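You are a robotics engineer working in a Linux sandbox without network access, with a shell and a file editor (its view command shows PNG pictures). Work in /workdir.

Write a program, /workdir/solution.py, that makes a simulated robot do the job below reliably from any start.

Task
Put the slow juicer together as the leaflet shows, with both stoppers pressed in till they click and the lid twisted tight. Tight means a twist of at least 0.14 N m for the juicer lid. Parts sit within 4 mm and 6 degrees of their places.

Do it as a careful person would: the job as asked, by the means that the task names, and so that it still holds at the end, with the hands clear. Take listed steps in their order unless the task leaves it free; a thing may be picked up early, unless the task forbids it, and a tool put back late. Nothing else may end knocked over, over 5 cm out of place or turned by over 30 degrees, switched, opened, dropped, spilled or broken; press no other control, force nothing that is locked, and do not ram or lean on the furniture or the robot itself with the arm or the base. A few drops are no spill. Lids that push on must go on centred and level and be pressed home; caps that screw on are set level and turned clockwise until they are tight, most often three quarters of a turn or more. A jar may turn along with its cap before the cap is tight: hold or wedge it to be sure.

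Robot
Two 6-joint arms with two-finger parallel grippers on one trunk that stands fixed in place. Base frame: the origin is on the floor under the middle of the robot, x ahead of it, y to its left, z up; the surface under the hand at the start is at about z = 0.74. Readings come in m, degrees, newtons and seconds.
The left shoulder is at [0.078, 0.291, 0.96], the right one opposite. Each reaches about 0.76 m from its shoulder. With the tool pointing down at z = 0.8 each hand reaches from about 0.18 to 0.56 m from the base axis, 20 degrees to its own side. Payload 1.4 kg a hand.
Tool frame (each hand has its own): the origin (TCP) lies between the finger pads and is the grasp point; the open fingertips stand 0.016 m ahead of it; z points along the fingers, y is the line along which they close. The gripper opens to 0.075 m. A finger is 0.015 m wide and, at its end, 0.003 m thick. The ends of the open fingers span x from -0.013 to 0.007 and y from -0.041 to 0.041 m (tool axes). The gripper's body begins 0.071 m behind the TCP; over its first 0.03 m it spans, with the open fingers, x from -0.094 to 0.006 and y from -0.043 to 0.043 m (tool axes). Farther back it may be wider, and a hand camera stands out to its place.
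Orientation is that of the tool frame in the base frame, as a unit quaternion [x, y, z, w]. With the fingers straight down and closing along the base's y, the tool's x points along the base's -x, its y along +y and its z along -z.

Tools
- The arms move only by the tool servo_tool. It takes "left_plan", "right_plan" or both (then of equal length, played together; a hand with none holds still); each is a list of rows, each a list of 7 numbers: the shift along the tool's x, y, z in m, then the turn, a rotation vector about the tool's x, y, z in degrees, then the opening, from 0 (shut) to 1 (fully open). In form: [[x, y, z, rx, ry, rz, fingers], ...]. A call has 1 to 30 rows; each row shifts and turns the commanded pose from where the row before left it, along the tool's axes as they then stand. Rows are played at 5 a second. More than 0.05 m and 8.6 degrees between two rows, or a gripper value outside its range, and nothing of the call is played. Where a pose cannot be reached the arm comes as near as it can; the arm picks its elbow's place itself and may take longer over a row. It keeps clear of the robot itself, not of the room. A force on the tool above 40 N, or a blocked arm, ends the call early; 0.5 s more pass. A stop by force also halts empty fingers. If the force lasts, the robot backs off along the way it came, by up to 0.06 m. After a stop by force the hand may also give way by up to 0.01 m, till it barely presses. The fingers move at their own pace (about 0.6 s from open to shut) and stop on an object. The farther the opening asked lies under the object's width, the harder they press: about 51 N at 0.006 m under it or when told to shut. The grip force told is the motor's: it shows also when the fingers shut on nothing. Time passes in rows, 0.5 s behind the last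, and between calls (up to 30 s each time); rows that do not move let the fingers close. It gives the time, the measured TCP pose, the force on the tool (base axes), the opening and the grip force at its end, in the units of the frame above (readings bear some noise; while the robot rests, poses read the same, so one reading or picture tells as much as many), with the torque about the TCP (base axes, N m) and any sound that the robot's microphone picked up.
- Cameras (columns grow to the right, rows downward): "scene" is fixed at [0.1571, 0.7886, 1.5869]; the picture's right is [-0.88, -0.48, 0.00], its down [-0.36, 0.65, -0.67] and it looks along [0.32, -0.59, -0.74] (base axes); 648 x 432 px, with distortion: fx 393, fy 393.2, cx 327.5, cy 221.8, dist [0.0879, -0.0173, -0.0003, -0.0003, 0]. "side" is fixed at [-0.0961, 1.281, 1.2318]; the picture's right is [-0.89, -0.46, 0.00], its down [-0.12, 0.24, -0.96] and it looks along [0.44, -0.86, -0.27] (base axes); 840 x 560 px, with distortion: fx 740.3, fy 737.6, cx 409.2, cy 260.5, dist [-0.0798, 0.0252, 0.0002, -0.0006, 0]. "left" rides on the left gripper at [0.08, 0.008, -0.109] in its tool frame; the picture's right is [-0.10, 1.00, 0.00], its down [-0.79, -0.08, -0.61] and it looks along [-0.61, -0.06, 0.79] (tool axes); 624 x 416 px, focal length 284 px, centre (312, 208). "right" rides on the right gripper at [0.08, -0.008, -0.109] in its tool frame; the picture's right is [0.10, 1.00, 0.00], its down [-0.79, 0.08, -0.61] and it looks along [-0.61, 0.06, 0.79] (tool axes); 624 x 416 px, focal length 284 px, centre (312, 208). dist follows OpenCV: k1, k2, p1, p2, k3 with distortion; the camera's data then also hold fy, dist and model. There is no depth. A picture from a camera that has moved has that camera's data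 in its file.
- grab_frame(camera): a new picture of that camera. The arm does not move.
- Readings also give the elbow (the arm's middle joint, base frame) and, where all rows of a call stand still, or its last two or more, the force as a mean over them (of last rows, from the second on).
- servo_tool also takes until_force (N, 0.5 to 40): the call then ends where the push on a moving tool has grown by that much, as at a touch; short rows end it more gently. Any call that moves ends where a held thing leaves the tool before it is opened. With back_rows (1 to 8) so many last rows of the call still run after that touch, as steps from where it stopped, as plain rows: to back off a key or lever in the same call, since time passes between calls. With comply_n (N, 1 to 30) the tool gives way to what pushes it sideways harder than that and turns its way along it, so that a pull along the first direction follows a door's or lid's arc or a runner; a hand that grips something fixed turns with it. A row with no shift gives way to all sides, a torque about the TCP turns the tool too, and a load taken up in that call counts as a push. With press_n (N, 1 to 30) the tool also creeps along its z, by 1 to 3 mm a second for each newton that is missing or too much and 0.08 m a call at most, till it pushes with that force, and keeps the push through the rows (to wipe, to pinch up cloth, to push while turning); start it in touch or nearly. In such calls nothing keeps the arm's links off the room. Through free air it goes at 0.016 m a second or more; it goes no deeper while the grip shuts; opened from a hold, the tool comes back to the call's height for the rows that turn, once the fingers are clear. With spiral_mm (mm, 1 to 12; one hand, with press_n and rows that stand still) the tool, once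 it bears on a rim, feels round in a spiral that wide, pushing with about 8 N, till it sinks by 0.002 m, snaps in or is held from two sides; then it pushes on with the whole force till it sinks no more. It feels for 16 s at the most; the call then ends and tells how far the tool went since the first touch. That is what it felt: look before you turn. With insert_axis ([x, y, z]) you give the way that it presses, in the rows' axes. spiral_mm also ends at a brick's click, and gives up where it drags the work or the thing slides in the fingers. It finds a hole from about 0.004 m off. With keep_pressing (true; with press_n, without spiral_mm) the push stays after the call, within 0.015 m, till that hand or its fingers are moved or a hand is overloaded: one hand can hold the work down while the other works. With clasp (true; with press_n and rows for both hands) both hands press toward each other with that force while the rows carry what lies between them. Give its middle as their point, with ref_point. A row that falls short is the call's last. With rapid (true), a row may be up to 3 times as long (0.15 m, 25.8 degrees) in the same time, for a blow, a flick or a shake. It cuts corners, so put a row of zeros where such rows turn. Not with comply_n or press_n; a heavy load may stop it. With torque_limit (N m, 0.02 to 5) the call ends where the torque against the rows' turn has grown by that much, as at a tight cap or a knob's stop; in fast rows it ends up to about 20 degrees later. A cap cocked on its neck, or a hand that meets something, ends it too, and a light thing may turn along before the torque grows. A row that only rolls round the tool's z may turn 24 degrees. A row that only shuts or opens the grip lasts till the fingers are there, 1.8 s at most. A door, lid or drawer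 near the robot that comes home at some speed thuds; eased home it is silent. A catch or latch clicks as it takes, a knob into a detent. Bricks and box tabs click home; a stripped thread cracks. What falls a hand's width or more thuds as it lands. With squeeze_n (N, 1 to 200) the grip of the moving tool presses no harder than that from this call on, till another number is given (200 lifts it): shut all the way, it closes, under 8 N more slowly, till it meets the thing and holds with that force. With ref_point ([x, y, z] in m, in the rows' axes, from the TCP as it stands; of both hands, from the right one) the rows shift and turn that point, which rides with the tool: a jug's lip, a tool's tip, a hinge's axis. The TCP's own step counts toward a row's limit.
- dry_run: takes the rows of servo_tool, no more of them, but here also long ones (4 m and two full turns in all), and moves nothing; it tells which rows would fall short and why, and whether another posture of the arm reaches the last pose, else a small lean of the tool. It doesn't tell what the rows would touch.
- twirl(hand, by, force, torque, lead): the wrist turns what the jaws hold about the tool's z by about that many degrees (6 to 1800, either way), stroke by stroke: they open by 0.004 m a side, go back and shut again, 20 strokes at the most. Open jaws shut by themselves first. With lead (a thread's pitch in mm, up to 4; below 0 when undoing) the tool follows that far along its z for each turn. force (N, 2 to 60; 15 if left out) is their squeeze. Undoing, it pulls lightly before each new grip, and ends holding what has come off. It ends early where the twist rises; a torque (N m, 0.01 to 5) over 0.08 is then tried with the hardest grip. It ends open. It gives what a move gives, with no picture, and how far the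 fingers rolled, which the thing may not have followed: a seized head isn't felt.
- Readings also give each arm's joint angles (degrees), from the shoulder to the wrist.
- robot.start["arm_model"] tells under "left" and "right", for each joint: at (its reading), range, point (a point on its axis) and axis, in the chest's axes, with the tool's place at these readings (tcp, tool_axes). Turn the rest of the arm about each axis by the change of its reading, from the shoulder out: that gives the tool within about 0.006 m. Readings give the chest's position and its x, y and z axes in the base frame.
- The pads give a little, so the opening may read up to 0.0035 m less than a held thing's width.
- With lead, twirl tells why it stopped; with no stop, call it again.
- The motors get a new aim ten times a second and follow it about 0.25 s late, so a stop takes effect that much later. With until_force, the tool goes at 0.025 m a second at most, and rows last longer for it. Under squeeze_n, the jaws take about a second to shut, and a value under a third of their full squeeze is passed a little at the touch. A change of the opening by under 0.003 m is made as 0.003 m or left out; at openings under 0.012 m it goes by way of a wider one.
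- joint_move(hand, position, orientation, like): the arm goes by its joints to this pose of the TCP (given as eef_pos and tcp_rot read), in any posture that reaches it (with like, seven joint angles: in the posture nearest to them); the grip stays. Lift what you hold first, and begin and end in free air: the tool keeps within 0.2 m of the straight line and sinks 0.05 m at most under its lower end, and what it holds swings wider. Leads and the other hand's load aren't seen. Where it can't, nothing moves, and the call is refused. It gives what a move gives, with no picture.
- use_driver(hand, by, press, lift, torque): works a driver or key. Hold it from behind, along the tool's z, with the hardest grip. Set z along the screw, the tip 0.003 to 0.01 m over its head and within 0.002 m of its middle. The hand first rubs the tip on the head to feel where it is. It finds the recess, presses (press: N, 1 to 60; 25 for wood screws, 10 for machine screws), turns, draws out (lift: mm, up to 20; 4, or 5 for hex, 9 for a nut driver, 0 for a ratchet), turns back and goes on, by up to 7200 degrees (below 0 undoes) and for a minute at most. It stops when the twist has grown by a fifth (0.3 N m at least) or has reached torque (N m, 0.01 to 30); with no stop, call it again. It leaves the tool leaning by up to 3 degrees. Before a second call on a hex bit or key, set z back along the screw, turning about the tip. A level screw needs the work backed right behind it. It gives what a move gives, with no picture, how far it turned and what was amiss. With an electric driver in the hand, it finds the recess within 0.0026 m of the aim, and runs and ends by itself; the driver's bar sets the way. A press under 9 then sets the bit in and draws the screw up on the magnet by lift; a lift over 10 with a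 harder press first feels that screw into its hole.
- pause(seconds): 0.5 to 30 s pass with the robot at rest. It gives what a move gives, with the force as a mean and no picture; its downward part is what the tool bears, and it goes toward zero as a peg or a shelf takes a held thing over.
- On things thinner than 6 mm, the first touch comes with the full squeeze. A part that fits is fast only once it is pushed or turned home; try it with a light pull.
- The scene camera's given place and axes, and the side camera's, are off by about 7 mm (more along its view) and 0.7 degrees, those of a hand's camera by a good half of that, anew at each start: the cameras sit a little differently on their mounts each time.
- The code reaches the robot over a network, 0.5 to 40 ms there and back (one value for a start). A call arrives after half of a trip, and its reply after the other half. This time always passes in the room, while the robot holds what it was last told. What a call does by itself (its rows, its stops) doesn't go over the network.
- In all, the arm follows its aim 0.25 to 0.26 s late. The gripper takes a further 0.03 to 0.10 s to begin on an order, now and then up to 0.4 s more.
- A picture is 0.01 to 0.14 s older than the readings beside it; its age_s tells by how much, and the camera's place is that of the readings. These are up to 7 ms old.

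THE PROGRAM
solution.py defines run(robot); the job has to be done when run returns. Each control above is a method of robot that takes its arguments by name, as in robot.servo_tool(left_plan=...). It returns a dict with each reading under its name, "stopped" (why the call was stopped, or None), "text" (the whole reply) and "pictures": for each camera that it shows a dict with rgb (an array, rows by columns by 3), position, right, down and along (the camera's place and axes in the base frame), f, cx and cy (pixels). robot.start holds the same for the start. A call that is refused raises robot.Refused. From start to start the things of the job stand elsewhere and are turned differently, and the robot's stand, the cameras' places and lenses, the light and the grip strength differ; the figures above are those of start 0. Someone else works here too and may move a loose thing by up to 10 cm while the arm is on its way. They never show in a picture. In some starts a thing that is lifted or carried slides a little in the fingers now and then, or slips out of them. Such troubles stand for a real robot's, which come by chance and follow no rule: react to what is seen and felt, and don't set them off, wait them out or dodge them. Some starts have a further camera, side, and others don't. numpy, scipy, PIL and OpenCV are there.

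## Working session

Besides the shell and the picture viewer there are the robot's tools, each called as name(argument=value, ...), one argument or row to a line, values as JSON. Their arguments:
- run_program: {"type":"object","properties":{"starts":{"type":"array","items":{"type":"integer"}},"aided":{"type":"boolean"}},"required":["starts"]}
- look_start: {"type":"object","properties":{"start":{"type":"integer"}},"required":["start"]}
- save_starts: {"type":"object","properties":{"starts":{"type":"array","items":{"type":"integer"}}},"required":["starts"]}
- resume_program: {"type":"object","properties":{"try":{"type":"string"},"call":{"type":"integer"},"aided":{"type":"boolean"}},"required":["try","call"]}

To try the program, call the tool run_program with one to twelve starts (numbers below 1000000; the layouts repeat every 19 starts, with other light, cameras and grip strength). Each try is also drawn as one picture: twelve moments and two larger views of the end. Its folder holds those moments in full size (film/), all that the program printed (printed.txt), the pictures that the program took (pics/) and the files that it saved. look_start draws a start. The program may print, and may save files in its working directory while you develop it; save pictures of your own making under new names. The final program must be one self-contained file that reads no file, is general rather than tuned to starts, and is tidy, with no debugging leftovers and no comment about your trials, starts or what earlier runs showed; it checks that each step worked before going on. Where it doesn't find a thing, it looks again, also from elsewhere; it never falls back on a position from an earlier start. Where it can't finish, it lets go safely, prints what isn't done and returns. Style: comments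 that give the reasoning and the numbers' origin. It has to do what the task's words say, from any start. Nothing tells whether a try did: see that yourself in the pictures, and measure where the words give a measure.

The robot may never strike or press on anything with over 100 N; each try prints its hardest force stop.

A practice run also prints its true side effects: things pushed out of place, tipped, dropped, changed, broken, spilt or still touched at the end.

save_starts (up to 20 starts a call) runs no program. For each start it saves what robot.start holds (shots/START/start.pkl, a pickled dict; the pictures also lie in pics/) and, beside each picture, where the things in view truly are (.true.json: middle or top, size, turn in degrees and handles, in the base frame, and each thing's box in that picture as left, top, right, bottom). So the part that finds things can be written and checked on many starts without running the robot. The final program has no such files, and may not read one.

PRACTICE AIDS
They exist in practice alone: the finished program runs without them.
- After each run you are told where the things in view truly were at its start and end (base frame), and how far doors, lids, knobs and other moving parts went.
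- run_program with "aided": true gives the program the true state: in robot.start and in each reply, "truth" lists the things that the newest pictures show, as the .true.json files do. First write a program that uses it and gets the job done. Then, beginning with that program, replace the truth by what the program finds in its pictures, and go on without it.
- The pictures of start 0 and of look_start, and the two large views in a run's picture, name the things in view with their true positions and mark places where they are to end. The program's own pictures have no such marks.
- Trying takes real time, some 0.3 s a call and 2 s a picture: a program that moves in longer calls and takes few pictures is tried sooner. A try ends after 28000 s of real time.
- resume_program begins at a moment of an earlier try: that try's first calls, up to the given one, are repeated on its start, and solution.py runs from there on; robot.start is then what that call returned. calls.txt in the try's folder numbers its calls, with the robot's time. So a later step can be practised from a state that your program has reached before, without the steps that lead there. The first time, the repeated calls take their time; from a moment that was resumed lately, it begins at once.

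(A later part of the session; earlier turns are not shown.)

```bash
cd /workdir; cat src/e_world.py src/e_xfind.py
```

```text
# ---------------------------------------------------------------------------
# What is known: one Kalman filter over the errors of arms and cameras and the poses of all parts.
# ---------------------------------------------------------------------------

STANDING, LYING = spread(1, 0.15, 0.15, 1), spread(1, 1, 1, 1)  # doubt about a part upright on the table, and otherwise


class Part:
    """A thing whose pose is reckoned from the table, from the hand that holds it, or from the base."""

    def __init__(self, world, name):
        self.world, self.name = world, name
        self.shape = SHAPES["stopper" if "stopper" in name else name]
        self.state = world.enlarge(np.zeros(6), STANDING)
        self.known, self.parent, self.rest, self.play = False, None, np.eye(4), STANDING
        self.failures, self.done = 0, False
        self.step = STEPS.get(name)

    def pose(self, state=None):
        own = self.rest @ nudge((self.world.state if state is None else state)[..., self.state])
        return own if self.parent is None else self.parent.pose(state) @ own

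    def put(self, pose, doubt, parent=None, play=None):
        """Starts afresh from this pose. Play is how far the part may have shifted between two looks."""
        self.known, self.parent = True, parent
        self.rest = pose if parent is None else inv(parent.pose()) @ pose
        self.play = doubt if play is None else play
        self.world.forget(self.state, 0, doubt)
        self.world.state[self.state] = 0


class World:
    GOOD, GOOD_IN_SHADE = 0.33, 0.52  # share of a shape's edges that a picture has to confirm

    def __init__(self, robot):
        self.robot, self.state, self.covariance = robot, np.zeros(0), np.zeros((0, 0))
        self.arms = [Hand(self, "left"), Hand(self, "right")]
        self.room_cameras = {name: self.enlarge(np.zeros(6), spread(7, 12, 0.7, 0.7))
                             for name in ("scene", "side") if name in robot.start["pictures"]}
        self.parts = {name: Part(self, name) for name in ["base", "leaflet", *STEPS]}
        self.base = self.parts["base"]
        self.fixtures = [(SHAPES["stand"], shift(z=TABLE))]
        self.table = None  # an outline within which there surely is table
        self.clicks = 0

    def enlarge(self, mean, doubt):
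        start = len(self.state)
        self.state = np.r_[self.state, mean]
        self.covariance = np.pad(self.covariance, (0, len(mean)))
        self.covariance[start:, start:] = np.diag(doubt ** 2)
        return np.arange(start, len(self.state))

    def forget(self, indices, keep, doubt):
        """Scales what is known about these states and adds new doubt."""
        self.covariance[indices] *= keep
        self.covariance[:, indices] *= keep
        self.covariance[indices, indices] += doubt ** 2

    def follow(self, arm, q):
        """An arm's local error fades as its joints move; 10 degrees is a guess at how fast."""
        keep, local = np.exp(-norm(q - arm.q_seen) / (10 * DEG)), arm.state[Arm.LOCAL]
        self.state[local] *= keep
        self.forget(local, keep, Arm.SPREAD[Arm.LOCAL] * np.sqrt(1 - keep ** 2))
        arm.q_seen = q

    def known_parts(self):
        return [part for part in self.parts.values() if part.known]

    def things(self, *without):
        return self.fixtures + [(part.shape, part.pose()) for part in self.known_parts() if part not in without]

    def view(self, camera, picture=None):
        view = View(picture or self.robot.grab_frame(camera=camera)["pictures"][camera])
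        view.name, view.arm = camera, next((arm for arm in self.arms if arm.name == camera), None)
        if view.arm:
            view.q, view.gap = view.arm.q, view.arm.gap
            view.cover_hand(view.arm.mount @ nudge(self.state[view.arm.state[Arm.MOUNT]]), view.gap)
        for arm in self.arms:
            places, radii = arm.balls(arm.q)
            count = len(LINK_BALLS) if arm is view.arm else len(radii)
            view.cover_balls(apply(inv(self.camera(view)), places[:count]), radii[:count])
        return view

    def camera(self, view, state=None):
        state = self.state if state is None else state
        if view.arm is None:
            return view.given @ nudge(state[..., self.room_cameras[view.name]])
        return view.arm.true_links(view.q, state)[-1] @ view.arm.mount @ nudge(state[..., view.arm.state[Arm.MOUNT]])

    def linearise(self, pose_for):
        """A pose that depends on the state, and its step per change of the state."""
        poses = pose_for(self.state + 1e-6 * np.eye(len(self.state) + 1, len(self.state), -1))
        return poses[0], step_between(poses[0], poses[1:]).T / 1e-6

    def absorb(self, pose_for, fit, gate=np.inf):
        """Kalman update with a fitted pose, twice over as the first errors are large. False if it jars."""
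        before = self.state
        for _ in range(2):
            pose, rates = self.linearise(pose_for)
            surprise = step_between(pose, fit.pose) + fit.step + rates @ (self.state - before)
            weight = inv(rates @ self.covariance @ rates.T + fit.noise)
            fit.jar = surprise @ weight @ surprise
            if fit.jar > gate:
                self.state = before
                return False
            gain = self.covariance @ rates.T @ weight
            self.state = before + gain @ surprise
        self.covariance -= gain @ rates @ self.covariance
        self.covariance = (self.covariance + self.covariance.T) / 2
        return True

    def scene(self, view, without=None):
        to_camera = inv(self.camera(view))
        return [(shape, to_camera @ pose) for shape, pose in self.things(without)]

    def fit_fingers(self, view):
        def pose_for(state):
            return inv(view.arm.mount @ nudge(state[..., view.arm.state[Arm.MOUNT]]))

        pose, rates = self.linearise(pose_for)
        fit = Fit(lambda at, _: Edges.of_fingers(view, at, view.gap), pose, rates @ self.covariance @ rates.T)
        if fit.quality > self.GOOD:
            self.absorb(pose_for, fit, 30)
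        return fit

    def fit_part(self, view, part, loose=0, shaded=False):
        """Looks for a part near where it is thought to be; it may have shifted by loose times its play.

        In deep shade the paints can't be trusted, and any edge has to do."""
        def pose_for(state):
            return inv(self.camera(view, state)) @ part.pose(state)

        def edges_at(pose, spacing):
            return Edges.of_shape(view, part.shape, pose, others, spacing, shaded)

        if view.arm:
            self.follow(view.arm, view.q)
        others = self.scene(view, part)
        pose, rates = self.linearise(pose_for)
        doubt = rates @ self.covariance @ rates.T + np.diag((spread(0.3, 0.3, 0.3, 0.3) + loose * part.play) ** 2)
        fit = Fit(edges_at, pose, doubt)
        fit.good = fit.quality > (self.GOOD_IN_SHADE if shaded else self.GOOD)
        if fit.good and not self.absorb(pose_for, fit, 25):
            fit.good = False
            if loose:
                self.forget(part.state, 1, loose * part.play)
                fit.good = self.absorb(pose_for, fit, 40)
        return fit

    def study(self, view, watched=None):
        """Updates everything from one picture, the largest landmarks first. Returns the watched part's fit."""
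        to_camera = inv(self.camera(view))

        def size(part):
            middle, radius = part.shape.ball()
            middle = apply(to_camera @ part.pose(), middle)
            off_axis = np.arccos(unit(middle)[Z]) - np.arcsin(min(radius / norm(middle), 1))
            return radius / norm(middle) * (off_axis < 50 * DEG) * (0.3 if part.name in FAINT else 1)

        for part in sorted(self.known_parts(), key=size, reverse=True):
            if part is not watched and size(part) > 0.02:
                self.fit_part(view, part)
        fit = None
        for loose, shaded in ((1, False), (3, False), (0, True)) if watched else ():
            fit = self.fit_part(view, watched, loose, shaded)
            if fit.good:
                break
        return fit


FAINT = ("juice cup", "bowl", "leaflet")  # poor landmarks: clear, or only roughly measured

# ---------------------------------------------------------------------------
# Finding a thing anywhere on the table.
# ---------------------------------------------------------------------------

WHOLE_TABLE = np.array([(0.1, -0.75), (0.95, 0.75)])  # a little more than the arms can reach
# Weights of brightness, the two colour differences and edge strength. Shadows make brightness the least sure.
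WEIGHTS = np.array([0.6, 1, 1, 0.12], np.float32)


def unexplained(world, view):
    """The picture's colours and edge strength, and a last channel that is 0 where something known is seen."""
    size, rows, columns = 4, *view.covered.shape
    pixels = np.stack(np.meshgrid(np.arange(1.5, columns, size), np.arange(1.5, rows, size)), -1)
    rays = unit(np.dstack([(pixels - view.centre) / view.f, np.ones(pixels.shape[:2])]))
    known = np.isfinite(cast_scene(world.scene(view), rays.reshape(-1, 3))[:, 0]).reshape(rays.shape[:2])
    known = cv2.resize(known.astype(np.uint8), (columns, rows), interpolation=cv2.INTER_NEAREST)
    free = 1 - cv2.dilate(known | view.covered | view.own_hand, np.ones((5, 5), np.uint8)).astype(np.float32)
    edge = sum(np.sum(slope ** 2, 2) for slope in view.slope(1.0))
    edge /= edge + 9 * np.median(edge)  # half strength at three times the picture's grain
    return np.dstack([view.colour, edge]) * WEIGHTS * free[..., None], free


def expected(shape, pose, points, eyes, blur):
    """What the eyes would see toward these points, on average, if the shape stood at that pose."""
    total = 0
    for eye in apply(inv(pose), eyes):
        rays = unit(apply(inv(pose), points.reshape(-1, 3)) - eye)
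        rims, _, paints = shape.outline(eye, blur)
        off = np.full(len(rays), np.inf)
        if CLEAR in paints:
            off = cKDTree(unit(rims[paints == CLEAR] - eye)).query(rays)[0] * norm(eye)
        total += np.c_[PAINT[shape.cast(eye, rays)[:, 1].astype(int)], np.exp(-0.5 * (off / blur) ** 2)]
    return (total * WEIGHTS / len(eyes)).astype(np.float32).reshape(*points.shape[:-1], 4)


def candidates(world, shape, views, area, stance, yaws):
    """The likeliest poses of a thing on the table, each with a vote from 0 to 1.

    All pictures are laid onto a few level planes and averaged. What truly is there stays sharp in that
    average and the rest smears out, so it can be matched with the same average made from the shape."""
    body = apply(stance, shape.skin)
    radius = norm(body[:, :2], axis=1).max()
    cell = np.clip(radius / 12, 2.5 * MM, 10 * MM)
    levels = np.linspace(2 * MM, min(body[:, Z].max() - 1 * MM, 0.085), 4)
    reach = int(radius / cell) + 4

    def planes(xs, ys):
        return np.stack(np.meshgrid(levels, xs, ys, indexing="ij"), -1)[..., [1, 2, 0]]

    places = planes(*(np.arange(low - reach * cell, high + reach * cell, cell) for low, high in area.T))
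    places = (places + [0, 0, TABLE]).astype(np.float32)
    total, weight, eyes = 0, 0, []
    for view in views:
        camera = world.camera(view)
        eyes.append(camera[:3, 3] - [*area.mean(0), TABLE])
        pixels = view.pixels(apply(inv(camera).astype(np.float32), places)).reshape(-1, places.shape[2], 2)
        features, free = unexplained(world, view)
        total, weight = total + view.at(features, pixels), weight + view.at(free, pixels)
    # One picture's worth of bare table goes in too, so that a place seen by few counts for less.
    bare = np.float32([*PAINT[GREY], 0.2]) * WEIGHTS
    seen = ((total + 0.5 * bare) / (weight[..., None] + 0.5)).reshape(*places.shape[:-1], 4)
    channels = 4 if any(cone[5] == CLEAR for cone in shape.cones) else 3
    seen, window, votes = seen[..., :channels], planes(*[np.arange(-reach, reach + 1) * cell] * 2), []
    for yaw in yaws:
        pose = turn(Z, yaw) @ stance
        model = expected(shape, pose, window, np.array(eyes[::len(eyes) // 5 + 1]), cell)[..., :channels]
        near = shape.distance(apply(inv(pose), window.reshape(-1, 3))).reshape(window.shape[:-1]) < 4 * cell
        alike = apart = 0
        for plane, pattern, mask in zip(seen, model, near.any(0, keepdims=True).astype(np.float32).repeat(4, 0)):
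            pattern = (pattern - np.average(pattern.reshape(-1, channels), 0, mask.ravel())) * mask[..., None]
            alike += sum(cv2.filter2D(plane[..., k], -1, pattern[..., k]) for k in range(channels))
            apart += (np.sum(pattern ** 2) + cv2.filter2D(np.sum(plane ** 2, 2), -1, mask)
                      - np.sum(cv2.filter2D(plane, -1, mask) ** 2, 2) / mask.sum())
        votes.append(2 * alike / apart)
    yaws, votes = yaws[np.argmax(votes, 0)], np.max(votes, 0)
    found, spots = [], places[0, ..., :2]
    votes[np.any((spots < area[0]) | (spots > area[1]), -1)] = -1
    for _ in range(5):
        best = np.unravel_index(votes.argmax(), votes.shape)
        found.append((votes[best], shift(*spots[best], TABLE) @ turn(Z, yaws[best]) @ stance))
        votes[norm(spots - spots[best], axis=-1) < max(0.6 * radius, 0.02)] = -1
    return found


def likely_poses(part, views, area, fallen=False):
    """The best candidates for a part that stands or, if it may have fallen, lies in any way."""
    stances = [(part.shape.stance, part.shape.yaws)]
    for stance in part.shape.falls if fallen else ():
        stances.append((stance, part.shape.yaws if stance[Z, Z] < -0.99 else np.arange(0, 360, 15) * DEG))
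    options = sum((candidates(part.world, part.shape, views, area, *stance) for stance in stances), [])
    options.sort(key=lambda option: -option[0])
    return [option for option in options[:8] if option[0] > 0.7 * options[0][0]]


def lettering(world, views, side):
    """How bright the tray is where PULP and JUICE would be printed if they were on this side."""
    x, y = np.meshgrid(np.r_[-116:-80:4, 82:118:4], side * np.arange(42, 54, 3))
    points, light = np.c_[x.ravel(), y.ravel(), np.full(x.size, 10)] * MM, []
    for view in views:
        seen = apply(inv(world.camera(view)) @ world.base.pose(), points)
        free = view.shows(seen) & (cast_scene(world.scene(view), unit(seen))[:, 0] > norm(seen, axis=1) - 5 * MM)
        light += list(view.at(view.colour, view.pixels(seen))[free, 0])
    return np.median(light) if light else 0


def find(part, views, options, needed):
    """Tries each (vote, pose) by fitting the part's edges there in all pictures, and keeps the best."""
    world, part.known = part.world, False
    before, trials = (world.state, world.covariance, part.rest, part.parent, part.play), []
    for vote, pose in options:
        # The nearest pictures go first. The base has to start with the room cameras, as the arms still err.
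        if part is not world.base:
            views = sorted(views, key=lambda view: norm(world.camera(view)[:3, 3] - pose[:3, 3]))
        standing = np.allclose(pose[Z], part.shape.stance[Z] + [0, 0, 0, TABLE])
        across = 3 + 0.06 * part.shape.radius / MM
        doubt, play = (spread(across, 0.15, 0.15, 8), STANDING) if standing else (spread(across, across, 8, 8), LYING)
        for yaw in (0, np.pi) if part.name == "bowl" else (0,):
            world.state, world.covariance = (np.copy(array) for array in before[:2])
            part.put(pose @ turn(Z, yaw), doubt, play=play)
            fits = [world.fit_part(view, part) for view in views]
            support = np.sqrt([fit.support for fit in fits])
            quality = support @ [fit.quality for fit in fits] / (support.sum() + 5)
            if quality > needed:
                trials.append((quality + 0.3 * vote, (world.state, world.covariance, part.rest, None, play)))
    world.state, world.covariance, part.rest, part.parent, part.play = max([(0, before), *trials], key=lambda t: t[0])[1]
    part.known = bool(trials)
    if part.known and part is world.base and lettering(world, views, 1) > lettering(world, views, -1):
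        part.put(part.pose() @ turn(Z, np.pi), STANDING)
    return part.known
```

```bash
cd /workdir; cat src/f_hand.py src/g_plan.py
```

```text
# ---------------------------------------------------------------------------
# Moving an arm without touching anything.
# ---------------------------------------------------------------------------

def eased(length):
    """Shares of a way that is so many full rows long; it starts and ends gently, or the soft joints swing."""
    count = int(length) + 3
    speed = np.minimum(np.minimum(np.arange(count), np.arange(count)[::-1]) + 0.7, 2.5)
    return np.cumsum(speed) / speed.sum()


def raised(pose, height):
    return shift(z=height) @ pose


def backed_off(tool, distance):
    """The empty hand comes and goes halfway between upright and along its fingers."""
    away = unit([0, 0, 1] - tool[..., :3, Z]) * distance
    return shift(*np.moveaxis(away, -1, 0)) @ tool


PARKED = (0.22, 0.5, 1.02, 30, 15)  # out of the other arm's way and of the room cameras' sight lines


class Hand(Arm):
    TRAVEL_ROOM = 15 * MM  # kept on the way: the tool sags by a centimetre while it moves

    @property
    def other(self):
        return next(arm for arm in self.world.arms if arm is not self)

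    def clearance(self, q, gap, skip=(), load=None, extra=(), later=False):
        """For each row of joint readings, the least distance to anything, up to 3 cm.

        The load is a shape with its pose in tool axes; extra are more shapes with their poses.
        Later, the other arm will be parked."""
        frames, hand = self.true_links(q), hand_balls(round(gap, 3))
        if load:
            rim = apply(load[1], load[0].skin)
            hand = np.vstack([hand, np.c_[rim, np.zeros(len(rim))]])
        links, link_radii = self.link_balls(frames)
        outer = LINK_BALLS[:, 0] >= 2
        places = np.concatenate([apply(frames[-1], hand[:, :3]), links[:, outer]], 1)
        radii = np.r_[hand[:, 3], link_radii[outer] + 0.015]  # the motors' edges stand out of the links' balls
        guarded = np.r_[hand[:, X] < 0.01, link_radii[outer] > 0]
        # The fingertips have to go down to the table for flat parts, so they get 3 mm of credit there.
        # While a part's place is unknown, all that is lower than the tallest loose part counts as taken.
        floor = TABLE + 0.11 * any(not self.world.parts[name].known for name in STEPS)
        least = np.minimum((places[..., Z] - radii - floor + 3 * MM * (radii == 0)).min(1), 0.03)
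        low, high = (places - radii[:, None]).min(1) - 0.03, (places + radii[:, None]).max(1) + 0.03
        for shape, pose in self.world.things(self.load, *skip) + list(extra):
            corners = apply(pose, shape.corners)
            start, end = corners.min(0), corners.max(0)
            near = np.flatnonzero(np.all((low < end) & (high > start), 1))
            reach = radii[:, None] + 0.03
            i, j = np.nonzero(np.all((places[near] + reach > start) & (places[near] - reach < end), 2))
            gaps = shape.distance(apply(inv(pose), places[near[i], j])) - radii[j] - shape.margin * guarded[j]
            np.minimum.at(least, near[i], gaps)
        # The other arm and this arm's own first links, against the larger balls and a tenth of the small ones.
        coarse = (radii > 0) | (np.arange(len(radii)) % 10 == 0)
        there, sizes = self.other.balls(self.other.posture(*PARKED) if later else self.other.q)
        gaps = cdist(places[:, coarse].reshape(-1, 3), there) - sizes - 0.02
        least = np.minimum(least, (gaps.min(1).reshape(len(q), -1) - radii[coarse]).min(1))
        coarse[len(hand):] = False
        coarse &= np.r_[abs(hand[:, X] + TOOL[0, 3]) > 0.04, np.zeros(outer.sum(), bool)]
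        inner = LINK_BALLS[:, 0] <= 2
        gaps = norm(places[:, coarse, None] - links[:, None, inner], axis=3) - link_radii[inner]
        return np.minimum(least, (gaps.min(2) - radii[coarse]).min(1))

    def posture(self, x, y, z, heading, tilt):
        """Joint readings for a pose given in m and degrees for the left hand, or for its mirror image."""
        return self.joints_for(tool_at(x, y * self.side, z, heading * DEG * self.side, tilt * DEG))[0]

    def carried(self):
        return self.load and (self.load.shape, inv(self.pose()) @ self.load.pose())

    def length(self, a, b):
        """About how far the hand goes between two postures; the factors are the joints' levers in m."""
        return norm((a - b) * [0.55, 0.55, 0.45, 0.25, 0.2, 0.16], axis=-1)

    def route(self, goal):
        """Postures to go through to the goal: the shortest free way among some raised and random ones."""
        random, ends, load = np.random.default_rng(0), np.array([self.q, goal]), self.carried()
        gap, tools = max(self.gap, self.opening), self.true_links(ends)[-1]
        room = np.minimum(self.TRAVEL_ROOM, self.clearance(ends, gap, load=load) - 1.5 * MM)
        nodes, banned = ends, []
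        for count in 0, 40, 160:
            if count:
                vias = between(*tools, random.choice([0, 0, 0.25, 0.5, 0.75, 1, 1], count))
                vias[:, :3, 3] += random.normal([0, 0, 0.08], [0.04, 0.04, 0.06], (count, 3)) * random.uniform(0.4, 2, (count, 1))
                vias[:, :2, 3] += (self.shoulder[:2] - vias[:, :2, 3]) * random.uniform(0, 0.25, (count, 1))
                q = np.clip(self.joints_for(vias)[0], JOINT_LOW, JOINT_HIGH)
                nodes = np.vstack([nodes, q[self.clearance(q, gap, load=load) > self.TRAVEL_ROOM]])
            cost = self.length(nodes[:, None], nodes) + 0.05
            free = set()
            for _ in range(150):
                for i, j in banned:
                    cost[i, j] = cost[j, i] = 0
                total, previous = dijkstra(cost, indices=1, return_predecessors=True)
                if np.isinf(total[0]):
                    break
                way = [0]
                while way[-1] != 1:
                    way.append(previous[way[-1]])
                for i, j in zip(way, way[1:]):
                    if (i, j) not in free:
                        q = np.linspace(nodes[i], nodes[j], int(cost[i, j] / 0.012) + 1)
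                        # Near an end that is itself close to something, the room asked for grows gradually.
                        needed = np.minimum((room + 0.15 * self.length(q[:, None], ends)).min(1), self.TRAVEL_ROOM)
                        if np.any(self.clearance(q, gap, load=load) < needed):
                            banned.append((i, j))
                            break
                        free.add((i, j))
                else:
                    return nodes[way[1:]]
        raise NoWay(f"the {self.name} hand finds no free way")

    def play(self, aims, **options):
        """Sends the rows that lead through these poses, given as the readings show them."""
        aims = np.array([self.aim, *aims])
        steps = step_between(aims[:-1], aims[1:]) / [1, 1, 1, DEG, DEG, DEG]
        rows = [[*step, self.opening / FULL_GAP] for step in steps.tolist()]
        self.aim, robot = aims[-1], self.world.robot
        for part in np.array_split(rows, -(-len(rows) // 30)):
            try:
                reply = robot.servo_tool(**{self.name + "_plan": part.tolist()}, **options)
            except robot.Refused as refusal:
                self.aim = self.reading
                raise Trouble(str(refusal)) from refusal
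            for arm in self.world.arms:
                arm.read(reply)
            self.world.clicks += "snap" in str(reply.get("heard"))
            if reply["stopped"] or any("out of reach" in key for key in reply):
                self.aim = self.reading
                if "left the tool" in str(reply["stopped"]):
                    raise Dropped("a part has slipped out of the fingers")
                if reply["stopped"]:
                    raise Trouble(reply["stopped"])
                return

    def travel(self, goal):
        """Goes by a free way to these joint readings."""
        q, aims = self.q, []
        for via in self.route(goal):
            # A row may be 0.05 m and 8.6 degrees long; a load is carried at three quarters of that pace.
            tools = self.links(np.linspace(q, via, 21))[-1]
            steps = 20 * step_between(tools[:-1], tools[1:]) / np.repeat([0.046, 8 * DEG], 3)
            length = norm(steps.reshape(-1, 3), axis=1).max() / (0.75 if self.load else 1)
            aims += list(self.links(q + np.outer(np.r_[eased(length), 1], via - q))[-1])
            q = via
        self.play(aims)
        if self.length(self.q, goal) > 0.05:
            raise Trouble(f"the {self.name} hand is held up on its way")
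        # Rows are relative, so the aim is only reckoned. At rest in free air the reading tells about where it is.
        self.aim, self.trim = between(self.aim, self.reading, 0.3), np.zeros(3)

    def aim_for(self, tool, push=(0, 0, 0)):
        """The aim at which the tool has this true pose while its fingertips push with that force."""
        q, room = self.joints_for(tool)
        if np.min(room) < -2 * DEG:
            raise NoWay(f"the {self.name} hand can't reach that far")
        tips = apply(self.links(q + 1e-6 * np.eye(7, 6, -1))[-1], PAD)
        return self.links(q + (tips[1:] - tips[0]) / 1e-6 @ push / STIFFNESS)[-1]

    def slide(self, tool, pace=20 * MM, push=(0, 0, 0)):
        """Goes straight to a true tool pose."""
        goal = shift(*self.trim) @ self.aim_for(tool, push)
        step = step_between(self.aim, goal)
        length = max(norm(step[:3]) / pace, norm(step[3:]) / (5 * DEG))
        self.play(between(self.aim, goal, eased(length)))

    def steer(self, tool):
        """A slide through free air. Friction leaves the joints short of their aim; the next slide makes up for it."""
        self.slide(tool)
        missing = self.aim_for(tool)[:3, 3] - self.reading[:3, 3]
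        self.trim += 0.6 * np.clip(missing, -4 * MM, 4 * MM)
        return missing

    def line_up(self, tool, within, level=False):
        """Steers to a pose, if need be a few times. Returns by how much it is missed, with level only sideways."""
        for _ in range(3):
            missed = norm(self.steer(tool)[:3 - level])
            if missed < within:
                break
        return missed

    def back_off(self, distance):
        """Backs off by that much, or as far as the joints allow."""
        tools = np.array([backed_off(self.pose(), share * distance) for share in np.linspace(0, 1, 12)])
        reached = np.cumprod(self.joints_for(tools)[1] > -1.5 * DEG).sum()
        if reached > 1 and distance > 0:
            self.slide(tools[reached - 1])

    def fingers(self, opening, **options):
        self.opening = opening
        self.play([self.aim], **options)

    def look(self, watched=None):
        return self.world.study(self.world.view(self.name), watched)


# ---------------------------------------------------------------------------
# Choosing hand and grip. The arms are short for this table, so most grips have to be tilted.
# ---------------------------------------------------------------------------

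TILTS = np.arange(-30, 86, 5) * DEG
HEADINGS = np.arange(0, 360, 10) * DEG
PAD, PAD_RADIUS = np.array([-2, 0, 9]) * MM, 7.5 * MM  # the largest circle on a fingertip, in tool axes
Grip = namedtuple("Grip", "tool width cost")  # the tool's pose in the part's axes, at heading 0


def grips_for(part):
    # After a failure, grips between the grid's angles and dearer ones get their chance.
    grips, random = [], np.random.default_rng(part.failures)
    twist, tip = random.uniform(-1, 1, 2) * [5 * DEG, 2.5 * DEG] * (part.failures > 0)
    for rank, (width, lowest, wall, past) in enumerate(np.array(part.step.holds) * MM):
        for offset in sorted({-wall, wall}):
            for tilt in TILTS + tip:
                height = lowest + PAD_RADIUS * (np.cos(tilt) + abs(np.sin(tilt)))
                tool = turn(Z, twist) @ tool_at(past, offset, height, 0, tilt) @ shift(*-PAD)
                # At about 25 degrees the camera has a good view of both the part and what lies below it.
                cost = rank + ((tilt - 25 * DEG) / (40 * DEG)) ** 2
                grips.append(Grip(tool, width, cost + random.uniform(0, min(1.5 * part.failures, 4))))
    return grips


def opening_for(grip, spare):
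    return min(grip.width + 2 * spare, FULL_GAP)


def stance_costs(hand, part, pose, grips, rise, spare, any_yaw=False):
    """Cost of taking or leaving the part at this pose, for each grip and heading; infinite where it can't be.

    The hand has to fit there open by spare a side, to back off, and to rise with the part."""
    itself = [] if any_yaw else [(part.shape, pose)]
    costs = np.full((len(grips), len(HEADINGS)), np.inf)
    tools = pose @ turn(Z, HEADINGS) @ np.array([grip.tool for grip in grips])[:, None]
    widths = np.array([grip.width for grip in grips])
    for grip in {grip.width: grip for grip in grips}.values():
        g, h = np.nonzero((widths == grip.width)[:, None] & (hand.joints_for(tools)[1] > 0))
        room, gap = np.full(len(g), np.inf), np.full(len(g), np.inf)
        moves = [(backed_off, distance * MM) for distance in (0, 12, 28, 50)]
        moves += [(raised, height) for height in np.linspace(rise, 0, int(rise / 0.03) + 1, endpoint=False)]
        for move, distance in moves:
            if not len(g):
                break
            q, joint_room = hand.joints_for(move(tools[g, h], distance))
            if move is raised:
                free = hand.clearance(q, grip.width, skip=[part], later=True)
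            else:
                free = hand.clearance(q, opening_for(grip, spare), skip=[part], extra=itself, later=True)
            room, gap = np.minimum(room, joint_room), np.minimum(gap, free)
            keep = (room > 0) & (gap > 1 * MM)
            g, h, room, gap = g[keep], h[keep], room[keep], gap[keep]
        swivel = hand.joints_for(tools[g, h])[0][:, 4:] - [np.pi / 2, 0]
        costs[g, h] = (3 * np.exp(-room / (4 * DEG)) + 6 * np.exp(-gap / (2.5 * MM)) + 0.3 * (swivel ** 2).sum(1))
    return costs


def seat_of(part):
    """The part's final pose. Only base and bowl have a yaw that counts."""
    return part.world.parts[part.step.support].pose() @ shift(part.step.x * MM, 0, part.step.z * MM)


def offset_of(part):
    """Where the part's foot is from its seat, in the room's axes."""
    return part.pose()[:3, 3] - seat_of(part)[:3, 3]


def lift_for(part):
    """How far the part has to go straight up to be free."""
    offset = offset_of(part)
    return max(0.04, (part.step.over + 15) * MM - offset[Z]) if norm(offset[:2]) < 0.02 else 0.04


def spare_for(part):
    """How far the open fingers stay off a part that they are to take; less where there is little room."""
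    return 5 * MM if norm(offset_of(part)[:2]) < 0.02 else 9 * MM


def stuck(part):
    """Whether the part is centred on its seat and may be partly pushed or screwed on."""
    offset = offset_of(part)
    return (part.name in STICKING and norm(offset[:2]) < 4 * MM and offset[Z] < (part.step.rest + 4) * MM
            and lean_of(part.pose()) < 6 * DEG)


def free_spots(part, count):
    """Places on the table where the part has room, those first that both hands reach well."""
    world, spots = part.world, []
    taken = [footprint(apply(pose, shape.skin)) for shape, pose in world.things(part)]
    for x in np.arange(0.22, 0.66, 0.02):
        for y in np.arange(-0.56, 0.57, 0.02):
            room = min(-cv2.pointPolygonTest(outline, (x, y), True) for outline in taken) - part.shape.radius
            if room > 12 * MM and cv2.pointPolygonTest(world.table, (x, y), True) > 0.5 * part.shape.radius:
                awkward = sorted(abs(norm(hand.shoulder[:2] - (x, y)) - 0.4) for hand in world.arms)
                spots.append((awkward[0] + 0.5 * awkward[1] - 2 * min(room, 0.06), x, y))
    chosen = []
    for _, *spot in sorted(spots):
        if len(chosen) < count and all(norm(np.subtract(spot, other)) > 0.05 for other in chosen):
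            chosen.append(spot)
    return [shift(*spot, TABLE) @ turn(Z, yaw_of(seat_of(part))) for spot in chosen]


class Carry(namedtuple("Carry", "cost hand grip heading yaw spot aside", defaults=[(0, 0)])):
    """Taking a part at a heading in its own axes, and leaving it turned by yaw on a spot, or else on its seat."""

    def grasp(self, part):
        return part.pose() @ turn(Z, self.heading) @ self.grip.tool

    def goal(self, part):
        return shift(*self.aside) @ (seat_of(part) if self.spot is None else self.spot) @ turn(Z, self.yaw)

    def height(self, part):
        return part.pose()[Z, 3] - self.goal(part)[Z, 3]

    def tool(self, part, height):
        """The tool's pose that puts the part, as it now lies in the hand, this far over the goal."""
        return raised(self.goal(part), height) @ inv(part.pose()) @ self.hand.pose()


def carries(part, grips, takes, leaves, spot=None):
    """The cheapest carry for each yaw, given each hand's stance costs at the two ends."""
    best, own = [], np.array([[grip.cost] for grip in grips])
    for k, yaw in enumerate(HEADINGS):
        total = own + np.array(takes) + np.roll(leaves, -k, -1)
        a, g, h = np.unravel_index(total.argmin(), total.shape)
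        best.append(Carry(total[a, g, h], part.world.arms[a], grips[g], HEADINGS[h], yaw, spot))
    return best


def cheapest(options):
    return min(options, key=lambda carry: carry.cost)


def seat_costs(part, grips):
    pose = raised(seat_of(part), 6 * MM * (part.name == "seal"))  # on its last bit, the fingers may brush the bowl's rim
    return np.array([stance_costs(hand, part, pose, grips, (part.step.over + 15) * MM, 5 * MM) for hand in part.world.arms])


def plan_carry(part):
    """The carry to the seat or, if there is no good one, to a spot from which there is."""
    grips, hands, stride = grips_for(part), part.world.arms, part.step.period // 10
    seat = seat_costs(part, grips)
    here = [stance_costs(hand, part, part.pose(), grips, lift_for(part), spare_for(part)) for hand in hands]
    if part.name in TWISTED:  # the more headings a grip has on the seat, the fewer strokes it takes
        seat += 20 / np.maximum(np.isfinite(seat).sum(-1, keepdims=True) - 1, 0.1)
    best = cheapest(carries(part, grips, here, seat)[::stride])
    own = np.array([[grip.cost] for grip in grips])
    second_carry = 3  # what one more carry is worth, in the units of the stance costs
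    if stuck(part) or np.isfinite(best.cost) and best.cost < (own + here).min() + (own + seat).min() + second_carry:
        return best
    for spot in free_spots(part, 10):
        there = [stance_costs(hand, part, spot, grips, 0.04, 9 * MM, any_yaw=True) for hand in hands]
        onward = np.array([carry.cost for carry in carries(part, grips, there, seat)])
        for k, carry in enumerate(carries(part, grips, here, there, spot)):
            best = cheapest([best, carry._replace(cost=carry.cost + np.roll(onward, k)[::stride].min() + second_carry)])
    return best


def plan_way_out(part, carry, origin):
    """The carry that leaves a held part on the table, with the grip as it is."""
    grip = carry.grip._replace(tool=inv(part.pose()) @ carry.hand.pose())
    spots = free_spots(part, 10) + [origin] * bool(abs(origin[Z, 3] - TABLE) < 2 * MM and lean_of(origin) < 2 * DEG)
    costs = np.array([stance_costs(carry.hand, part, spot, [grip], 0.04, 5 * MM)[0] for spot in spots])
    if not np.isfinite(costs).any():
        raise NoWay(f"there is no place to put the {part.name} down")
    s, h = np.unravel_index(costs.argmin(), costs.shape)
    return carry._replace(spot=spots[s], yaw=HEADINGS[h])
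```

```bash
cd /workdir; cat src/h_look.py src/i_job.py
```

```text
# ---------------------------------------------------------------------------
# Looking round.
# ---------------------------------------------------------------------------

# Poses of the left hand (x, y, z, heading, tilt) from which its camera sees its half of the table from several
# sides; the right hand's are their mirror images. All are at the start's height, well over the parts.
SURVEY = [(0.22, 0.18, 1.01, 10, 10), (0.28, 0.12, 1.0, 50, -5), (0.25, 0.34, 1.01, 30, 5), (0.3, 0.36, 1.0, -65, 0),
          (0.24, 0.47, 1.01, -30, 20), (0.4, 0.4, 1.01, -30, 25), (0.46, 0.25, 1.03, 10, 25), (0.46, 0.1, 1.05, -20, 28)]
# Bold things are sought first: they calibrate the arms, and what they explain can't mislead the later searches.
SEARCH_ORDER = ["base", "hopper", "screen", "pulp cup", "pusher", "auger", "sieve", "lid", "pulp stopper",
                "juice stopper", "seal", "cage", "bowl", "leaflet", "juice cup"]
SURE = 0.42  # fit quality: the right part gives 0.45 to 0.7, a similar one in its place up to 0.4


def go_to(hand, *pose):
    goal = hand.posture(*pose)
    if hand.length(hand.q, goal) > 0.03:
        hand.travel(goal)


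def room_views(world):
    return [world.view(name) for name in world.room_cameras]


def look_round(world, target, distance, count):
    """Yields pictures of a point from different sides, taken with an empty hand from about that far."""
    target = np.array(target)
    heading, tilt, far = (grid.ravel() for grid in np.meshgrid(HEADINGS, np.arange(0, 61, 10) * DEG, distance * np.array([1, 1.3, 1.7])))
    tools = tool_at(*target, heading, tilt) @ shift(-0.02, 0, -far)  # a little under the fingertips in the picture
    options = []
    for hand in (hand for hand in world.arms if hand.load is None and hand.other.load is None):
        q, room = hand.joints_for(tools)
        usable = np.flatnonzero(room > 3 * DEG)
        for i in usable[hand.clearance(q[usable], hand.opening, later=True) > 0.025] if len(usable) else ():
            eye = (tools[i] @ hand.mount)[:3, 3]
            scene = [(shape, shift(*-eye) @ pose) for shape, pose in world.things()]
            hidden = cast_scene(scene, unit(target - eye)[None])[0, 0] < norm(target - eye) - 0.04
            cost = far[i] / distance + abs(tilt[i] - 20 * DEG) + 0.5 * hand.length(hand.q, q[i]) + 2 * hidden
            options.append([cost, hand, q[i], unit(eye - target)])
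    for _ in range(count if options else 0):
        _, hand, q, side = min(options, key=lambda option: option[0])
        for option in options:
            option[0] += 3 * np.exp(-norm(option[3] - side) / 0.3) + 0.3 * (option[1] is not hand)
        try:
            go_to(hand.other, *PARKED)
            hand.travel(q)
        except NoWay:
            continue
        yield world.view(hand.name)


def tour(world):
    """Pictures of the whole table from all cameras."""
    for hand in world.arms:
        hand.opening = 4 * MM  # nearly shut, the fingers hide least
        go_to(hand, *PARKED)
    views = room_views(world)
    for hand in world.arms:
        for pose in SURVEY:
            go_to(hand, *pose)
            views.append(world.view(hand.name))
        go_to(hand, *PARKED)
    return views


def studied(world, views):
    for view in views:
        world.study(view)
        yield view


def seek(part, views, area, fallen=False, guesses=()):
    """Looks again for a part that isn't known: closer at the likeliest places, each time content with less."""
    world, views = part.world, list(views)
    for needed in SURE, 0.37, 0.32:
        for _, pose in likely_poses(part, views, area, fallen)[:1 if needed == SURE else 2]:
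            views += studied(world, look_round(world, apply(pose, part.shape.ball()[0]), 0.17, 2))
        if find(part, views, likely_poses(part, views, area, fallen) + list(guesses), needed):
            return
        if area is not WHOLE_TABLE:
            area = WHOLE_TABLE
            views += studied(world, tour(world))
    raise Trouble(f"the {part.name} is nowhere to be seen")


def survey(world):
    for hand in world.arms:
        world.fit_fingers(world.view(hand.name, world.robot.start["pictures"][hand.name]))
    views, parts = tour(world), [world.parts[name] for name in SEARCH_ORDER]
    for part in parts:
        if not find(part, views, likely_poses(part, views, WHOLE_TABLE), SURE) and part is world.base:
            seek(part, views, WHOLE_TABLE)
    for part in parts:
        if part.step and not part.known and not find(part, views, likely_poses(part, views, WHOLE_TABLE), SURE):
            seek(part, views, WHOLE_TABLE)
    world.table = footprint(np.vstack([apply(part.pose(), part.shape.skin) for part in parts if part.step]))


def relocate(part, dropped):
    """Finds a part that has been moved or dropped, the former first without moving, as it may be right by a hand."""
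    world, last, part.known = part.world, part.pose(), False
    area = last[:2, 3] + [[-0.16], [0.16]]  # a part is moved by 10 cm at the most, and few roll farther
    if not dropped:
        views = room_views(world) + [world.view(hand.name) for hand in world.arms]
        if find(part, views, likely_poses(part, views, area), SURE):
            return
    for hand in world.arms:
        hand.back_off(TABLE + 0.15 - hand.pose()[Z, 3])
    # Over the juicer, it may also have stayed where it was or sunk onto its seat.
    over_seat = norm(offset_of(part)[:2]) < 0.03
    guesses = [(0.5, last), (0.5, shift(z=-offset_of(part)[Z]) @ last), (0.5, seat_of(part))] if over_seat else []
    views = list(studied(world, look_round(world, last[:3, 3] if over_seat else (*last[:2, 3], TABLE), 0.22, 4)))
    seek(part, views + room_views(world), area, True, guesses)

# ---------------------------------------------------------------------------
# Taking, carrying and leaving a part.
# ---------------------------------------------------------------------------

IN_HAND = spread(1.5, 1.5, 1.5, 1.5)  # how far a part may shift as the fingers shut or open


def confirm(hand, part):
    """Updates a standing part's pose from the hand's camera, which may also show that it has gone."""
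    fit = hand.look(part)
    if fit.support > 15 and not fit.good and fit.quality < 0.38:  # any edges at all: a bare place gives up to 0.31
        raise Lost(f"the {part.name} isn't where it was")


def confirm_held(hand, part):
    """Updates a held part's pose. It may have slid a good way, or out of the fingers."""
    if hand.gap < 1.2 * MM:  # the thinnest wall reads 2.5 mm
        raise Dropped(f"the {part.name} isn't in the fingers")
    if not hand.look(part).good:
        hand.world.fit_part(hand.world.view(hand.name), part, 7)


def take(part, carry):
    hand = carry.hand
    go_to(hand.other, *PARKED)
    hand.opening = opening_for(carry.grip, spare_for(part))
    hand.travel(hand.joints_for(backed_off(carry.grasp(part), 50 * MM))[0])
    # Someone may move the part up to the last moment, so there is a look before each move and before the grip.
    for distances in (24,), (9, 0):
        confirm(hand, part)
        for distance in distances:
            hand.steer(backed_off(carry.grasp(part), distance * MM))
    confirm(hand, part)
    if hand.line_up(carry.grasp(part), 1.5 * MM) > 4 * MM:
        raise Trouble(f"the {hand.name} hand doesn't get to the {part.name}")
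    hand.fingers(0, squeeze_n=part.step.squeeze)
    if hand.gap < 1.2 * MM or abs(hand.gap - carry.grip.width) > 5 * MM:  # the pads give by up to 3.5 mm
        hand.fingers(opening_for(carry.grip, spare_for(part)))
        raise Lost(f"the fingers have missed the {part.name}")
    part.put(part.pose(), IN_HAND, hand)
    hand.load = part


def descend(part, carry, rest):
    """Lowers the held part to that height over its goal. False if it is held up sooner.

    The force reading is mostly friction, so a touch is told by the tool staying behind. In steps of 6 mm the
    soft arm then presses with some 10 N."""
    start, end = carry.height(part), rest - 1.5 * MM
    for height in np.linspace(start, end, int(np.ceil(abs(start - end) / (6 * MM))) + 1)[1:]:
        carry.hand.slide(carry.tool(part, height))
        if carry.height(part) > height + 4.5 * MM:
            break
    confirm_held(carry.hand, part)
    return carry.height(part) < rest + 2.5 * MM


# Where a part is tried if it is held up on a rim, in mm from where its seat is seen. The fits leave 1 to 2 mm.
TRIES = [(0, 0), (0, 0)] + [(radius * np.cos(angle), radius * np.sin(angle)) for radius, count in ((1.8, 5), (3.6, 9))
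                            for angle in np.arange(count) * 4 * np.pi / count]


def bring(part, carry):
    """Lifts the held part, carries it to its goal and lowers it there; on its seat, also pushes or turns it home."""
    hand, step = carry.hand, part.step
    over, entry, rest = np.array([step.over, step.entry, step.rest] if carry.spot is None else [20, 3, 0]) * MM
    finish = FINISH.get(part.name) if carry.spot is None else None
    hand.slide(raised(hand.pose(), lift_for(part)))
    confirm_held(hand, part)
    hand.travel(hand.joints_for(carry.tool(part, over + 15 * MM))[0])
    confirm_held(hand, part)
    hand.steer(carry.tool(part, entry + 11 * MM))
    for x, y in TRIES:
        attempt = carry._replace(aside=(x * MM, y * MM))
        hand.steer(attempt.tool(part, entry + 7 * MM))
        confirm_held(hand, part)
        hand.line_up(attempt.tool(part, entry + 3 * MM), 1 * MM, level=True)
        if not descend(part, attempt, rest):
            entry = min(entry, carry.height(part))
        elif finish is None or finish(part, carry):
            return
        hand.slide(raised(hand.pose(), 6 * MM))
    raise Trouble(f"the {part.name} doesn't go down")


def let_go(part, carry):
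    hand, pose = carry.hand, part.pose()
    hand.slide(hand.pose())  # takes off what push is left
    hand.fingers(opening_for(carry.grip, 5 * MM))
    hand.load = None
    if carry.spot is None:
        part.put(pose, spread(1.5, 2.5, 1.5, 1.5), part.world.parts[part.step.support], spread(1, 1, 1, 1))
    else:
        part.put(shift(*pose[:2, 3], TABLE) @ turn(Z, yaw_of(pose)), spread(2, 0.15, 0.15, 2), play=STANDING)


# ---------------------------------------------------------------------------
# The parts that need more than setting down.
# ---------------------------------------------------------------------------

def push_seal_home(part, carry):
    """The seal is tight all the way down the shaft. Pushed off its middle it cocks, so it stays in the grip."""
    hand = carry.hand
    hand.fingers(0, squeeze_n=30)
    if hand.gap < 22 * MM:  # it is squashed flat unless it is on the shaft
        hand.fingers(0, squeeze_n=part.step.squeeze)
        return False
    for force in 6, 10, 14, 20, 26, 32:
        hand.slide(carry.tool(part, max(carry.height(part) - 8 * MM, 0)), pace=4 * MM, push=(0, 0, -force))
        if hand.force[Z] > 25:  # the most that a push fit takes
            break
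    return True


def click_stopper(part, carry):
    """Pushed straight down, a spout would tip the bowl from 11 N on; so the push leans toward the bowl's foot."""
    world, hand = part.world, carry.hand
    clicks = world.clicks
    way = 0.6 * unit((world.parts["bowl"].pose() - seat_of(part))[:3, 3] * [1, 1, 0]) - [0, 0, 1]
    for force in 14, 20, 26, 32:
        hand.slide(carry.tool(part, 0), pace=4 * MM, push=force * way)
        part.done = world.clicks > clicks
        if part.done or norm(hand.force) > 30:
            break
    return part.done


def strokes(part, carry, stride, push, count):
    """Turns the held part clockwise under a light push and yields at each stride; regrips where the arm ends."""
    hand = carry.hand
    grasp = inv(shift(*part.pose()[:3, 3])) @ hand.pose()
    part.put(part.pose(), IN_HAND, part.world.parts[part.step.support])

    def tool(angle):
        return shift(*part.pose()[:3, 3]) @ turn(Z, -angle) @ grasp

    def arc(angle):
        """How far back and on the hand can turn from this angle."""
        turns = np.arange(-40, 41) * 5 * DEG
        q, room = hand.joints_for(tool(angle + turns))
        barred = turns[(room < 2 * DEG) | (hand.clearance(q, opening_for(carry.grip, 5 * MM)) < 1 * MM)]
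        return angle + np.array([barred[barred < 0].max(initial=turns[0]), barred[barred > 0].min(initial=turns[-1])]) + [5 * DEG, -5 * DEG]

    start = 0
    for _ in range(count):
        first, last = arc(start)
        for angle in np.linspace(start, last, int(np.ceil((last - start) / stride)) + 1):
            hand.slide(tool(angle), push=(0, 0, -push))
            yield
        hand.slide(hand.pose())
        hand.fingers(opening_for(carry.grip, 5 * MM))
        hand.play(hand.aim_for(tool(angle)) for angle in last + (first - last) * eased((last - first) / (5 * DEG)))
        hand.look(part)
        hand.line_up(tool(first), 1.5 * MM)
        hand.fingers(0, squeeze_n=part.step.squeeze)
        start = first


def key_auger(part, carry):
    """The auger's socket is a hexagon: it drops onto the shaft once in 60 degrees."""
    hand, top = carry.hand, carry.hand.pose()[Z, 3]
    grasp = part.pose()[:3, 3] - hand.pose()[:3, 3]
    for _ in strokes(part, carry, 7 * DEG, 6, 4):
        if hand.pose()[Z, 3] < top - 4 * MM:
            part.put(raised(part.pose(), hand.pose()[Z, 3] + grasp[Z] - part.pose()[Z, 3]), IN_HAND, hand)
            carry = carry._replace(yaw=yaw_of(inv(seat_of(part)) @ part.pose()))
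            descend(part, carry, 0)
            hand.slide(carry.tool(part, 0), push=(0, 0, -10))
            return True
    raise Trouble("the auger doesn't drop onto the shaft")


def tighten_lid(part, carry):
    """The thread runs at about 0.1 N m for half a turn, then ends hard. The fingers slip at 0.6 N m, which is safe."""
    hand, hard = carry.hand, 0
    for _ in strokes(part, carry, 20 * DEG, 3, 10):
        twist = hand.torque + np.cross(hand.pose()[:3, 3] - part.pose()[:3, 3], hand.force)
        # Twice in a row, and with room over the 0.14 N m asked for the joints' friction of some 0.15 N m.
        hard = hard + 1 if twist[Z] > 0.35 else 0
        if hard == 2:
            part.put(seat_of(part), IN_HAND, hand)
            part.done = True
            return True
    raise Trouble("the lid doesn't get tight")


FINISH = {"seal": push_seal_home, "auger": key_auger, "pulp stopper": click_stopper, "juice stopper": click_stopper,
          "lid": tighten_lid}
FELT = ("pulp stopper", "juice stopper", "lid")  # a picture can't tell that these are home


# ---------------------------------------------------------------------------
# The job.
# ---------------------------------------------------------------------------

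def seated(part):
    """The task allows 4 mm and 6 degrees; the rest is for what the pictures may be off."""
    pose = inv(seat_of(part)) @ part.pose()
    twist = abs(wrap(yaw_of(pose), part.step.period * DEG)) * (part.step.period >= 180)
    return norm(pose[:3, 3]) < 3.5 * MM and max(lean_of(pose), twist) < 5 * DEG


def move(part):
    """One carry: to the seat if that can be done, else to a better place on the table."""
    carry, origin = plan_carry(part), part.pose()
    if not np.isfinite(carry.cost):
        raise NoWay(f"no hand can take the {part.name} to its place")
    take(part, carry)
    try:
        if stuck(part):
            FINISH[part.name](part, carry._replace(yaw=yaw_of(inv(seat_of(part)) @ part.pose())))
        else:
            bring(part, carry)
    except Lost:
        raise
    except Trouble:
        part.failures += 1
        if not stuck(part):
            carry = plan_way_out(part, carry, origin)
            bring(part, carry)
    let_go(part, carry)
    carry.hand.back_off(50 * MM)
    if not part.done:
        confirm(carry.hand, part)
        part.done = carry.spot is None and part.name not in FELT and seated(part)
        part.failures += carry.spot is None and not part.done


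def release(hand, lower):
    """Gets rid of the load after all else has failed; if it is still held, only once it rests on something."""
    part = hand.load
    with suppress(Trouble):
        if lower:
            height = apply(part.pose(), part.shape.skin)[:, Z].min() - TABLE
            descend(part, Carry(0, hand, None, 0, 0, raised(part.pose(), -height)), 0)
    part.put(part.pose(), IN_HAND)
    hand.load = None
    hand.fingers(min(hand.gap + 10 * MM, FULL_GAP))


def assemble(part):
    """Tries until the part is in its place. Only mishaps that a new try may repeat count as failures."""
    for _ in range(12):
        before = part.pose()
        try:
            move(part)
        except Trouble as trouble:
            holders = [hand for hand in part.world.arms if hand.load]
            for hand in holders:
                release(hand, not isinstance(trouble, Lost))
            if holders or isinstance(trouble, Lost):
                relocate(part, dropped=bool(holders))
            part.failures += not holders and norm((part.pose() - before)[:3, 3]) < 0.01
        if part.done:
            return
    raise Trouble(f"the {part.name} doesn't get into its place")


def run(robot):
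    world = World(robot)
    try:
        survey(world)
        for name in STEPS:
            assemble(world.parts[name])
    except Trouble as trouble:
        print(f"Giving up, as {trouble}. Not done:", ", ".join(name for name in STEPS if not world.parts[name].done))
    for hand in world.arms:
        with suppress(Trouble):
            go_to(hand, *PARKED)
```

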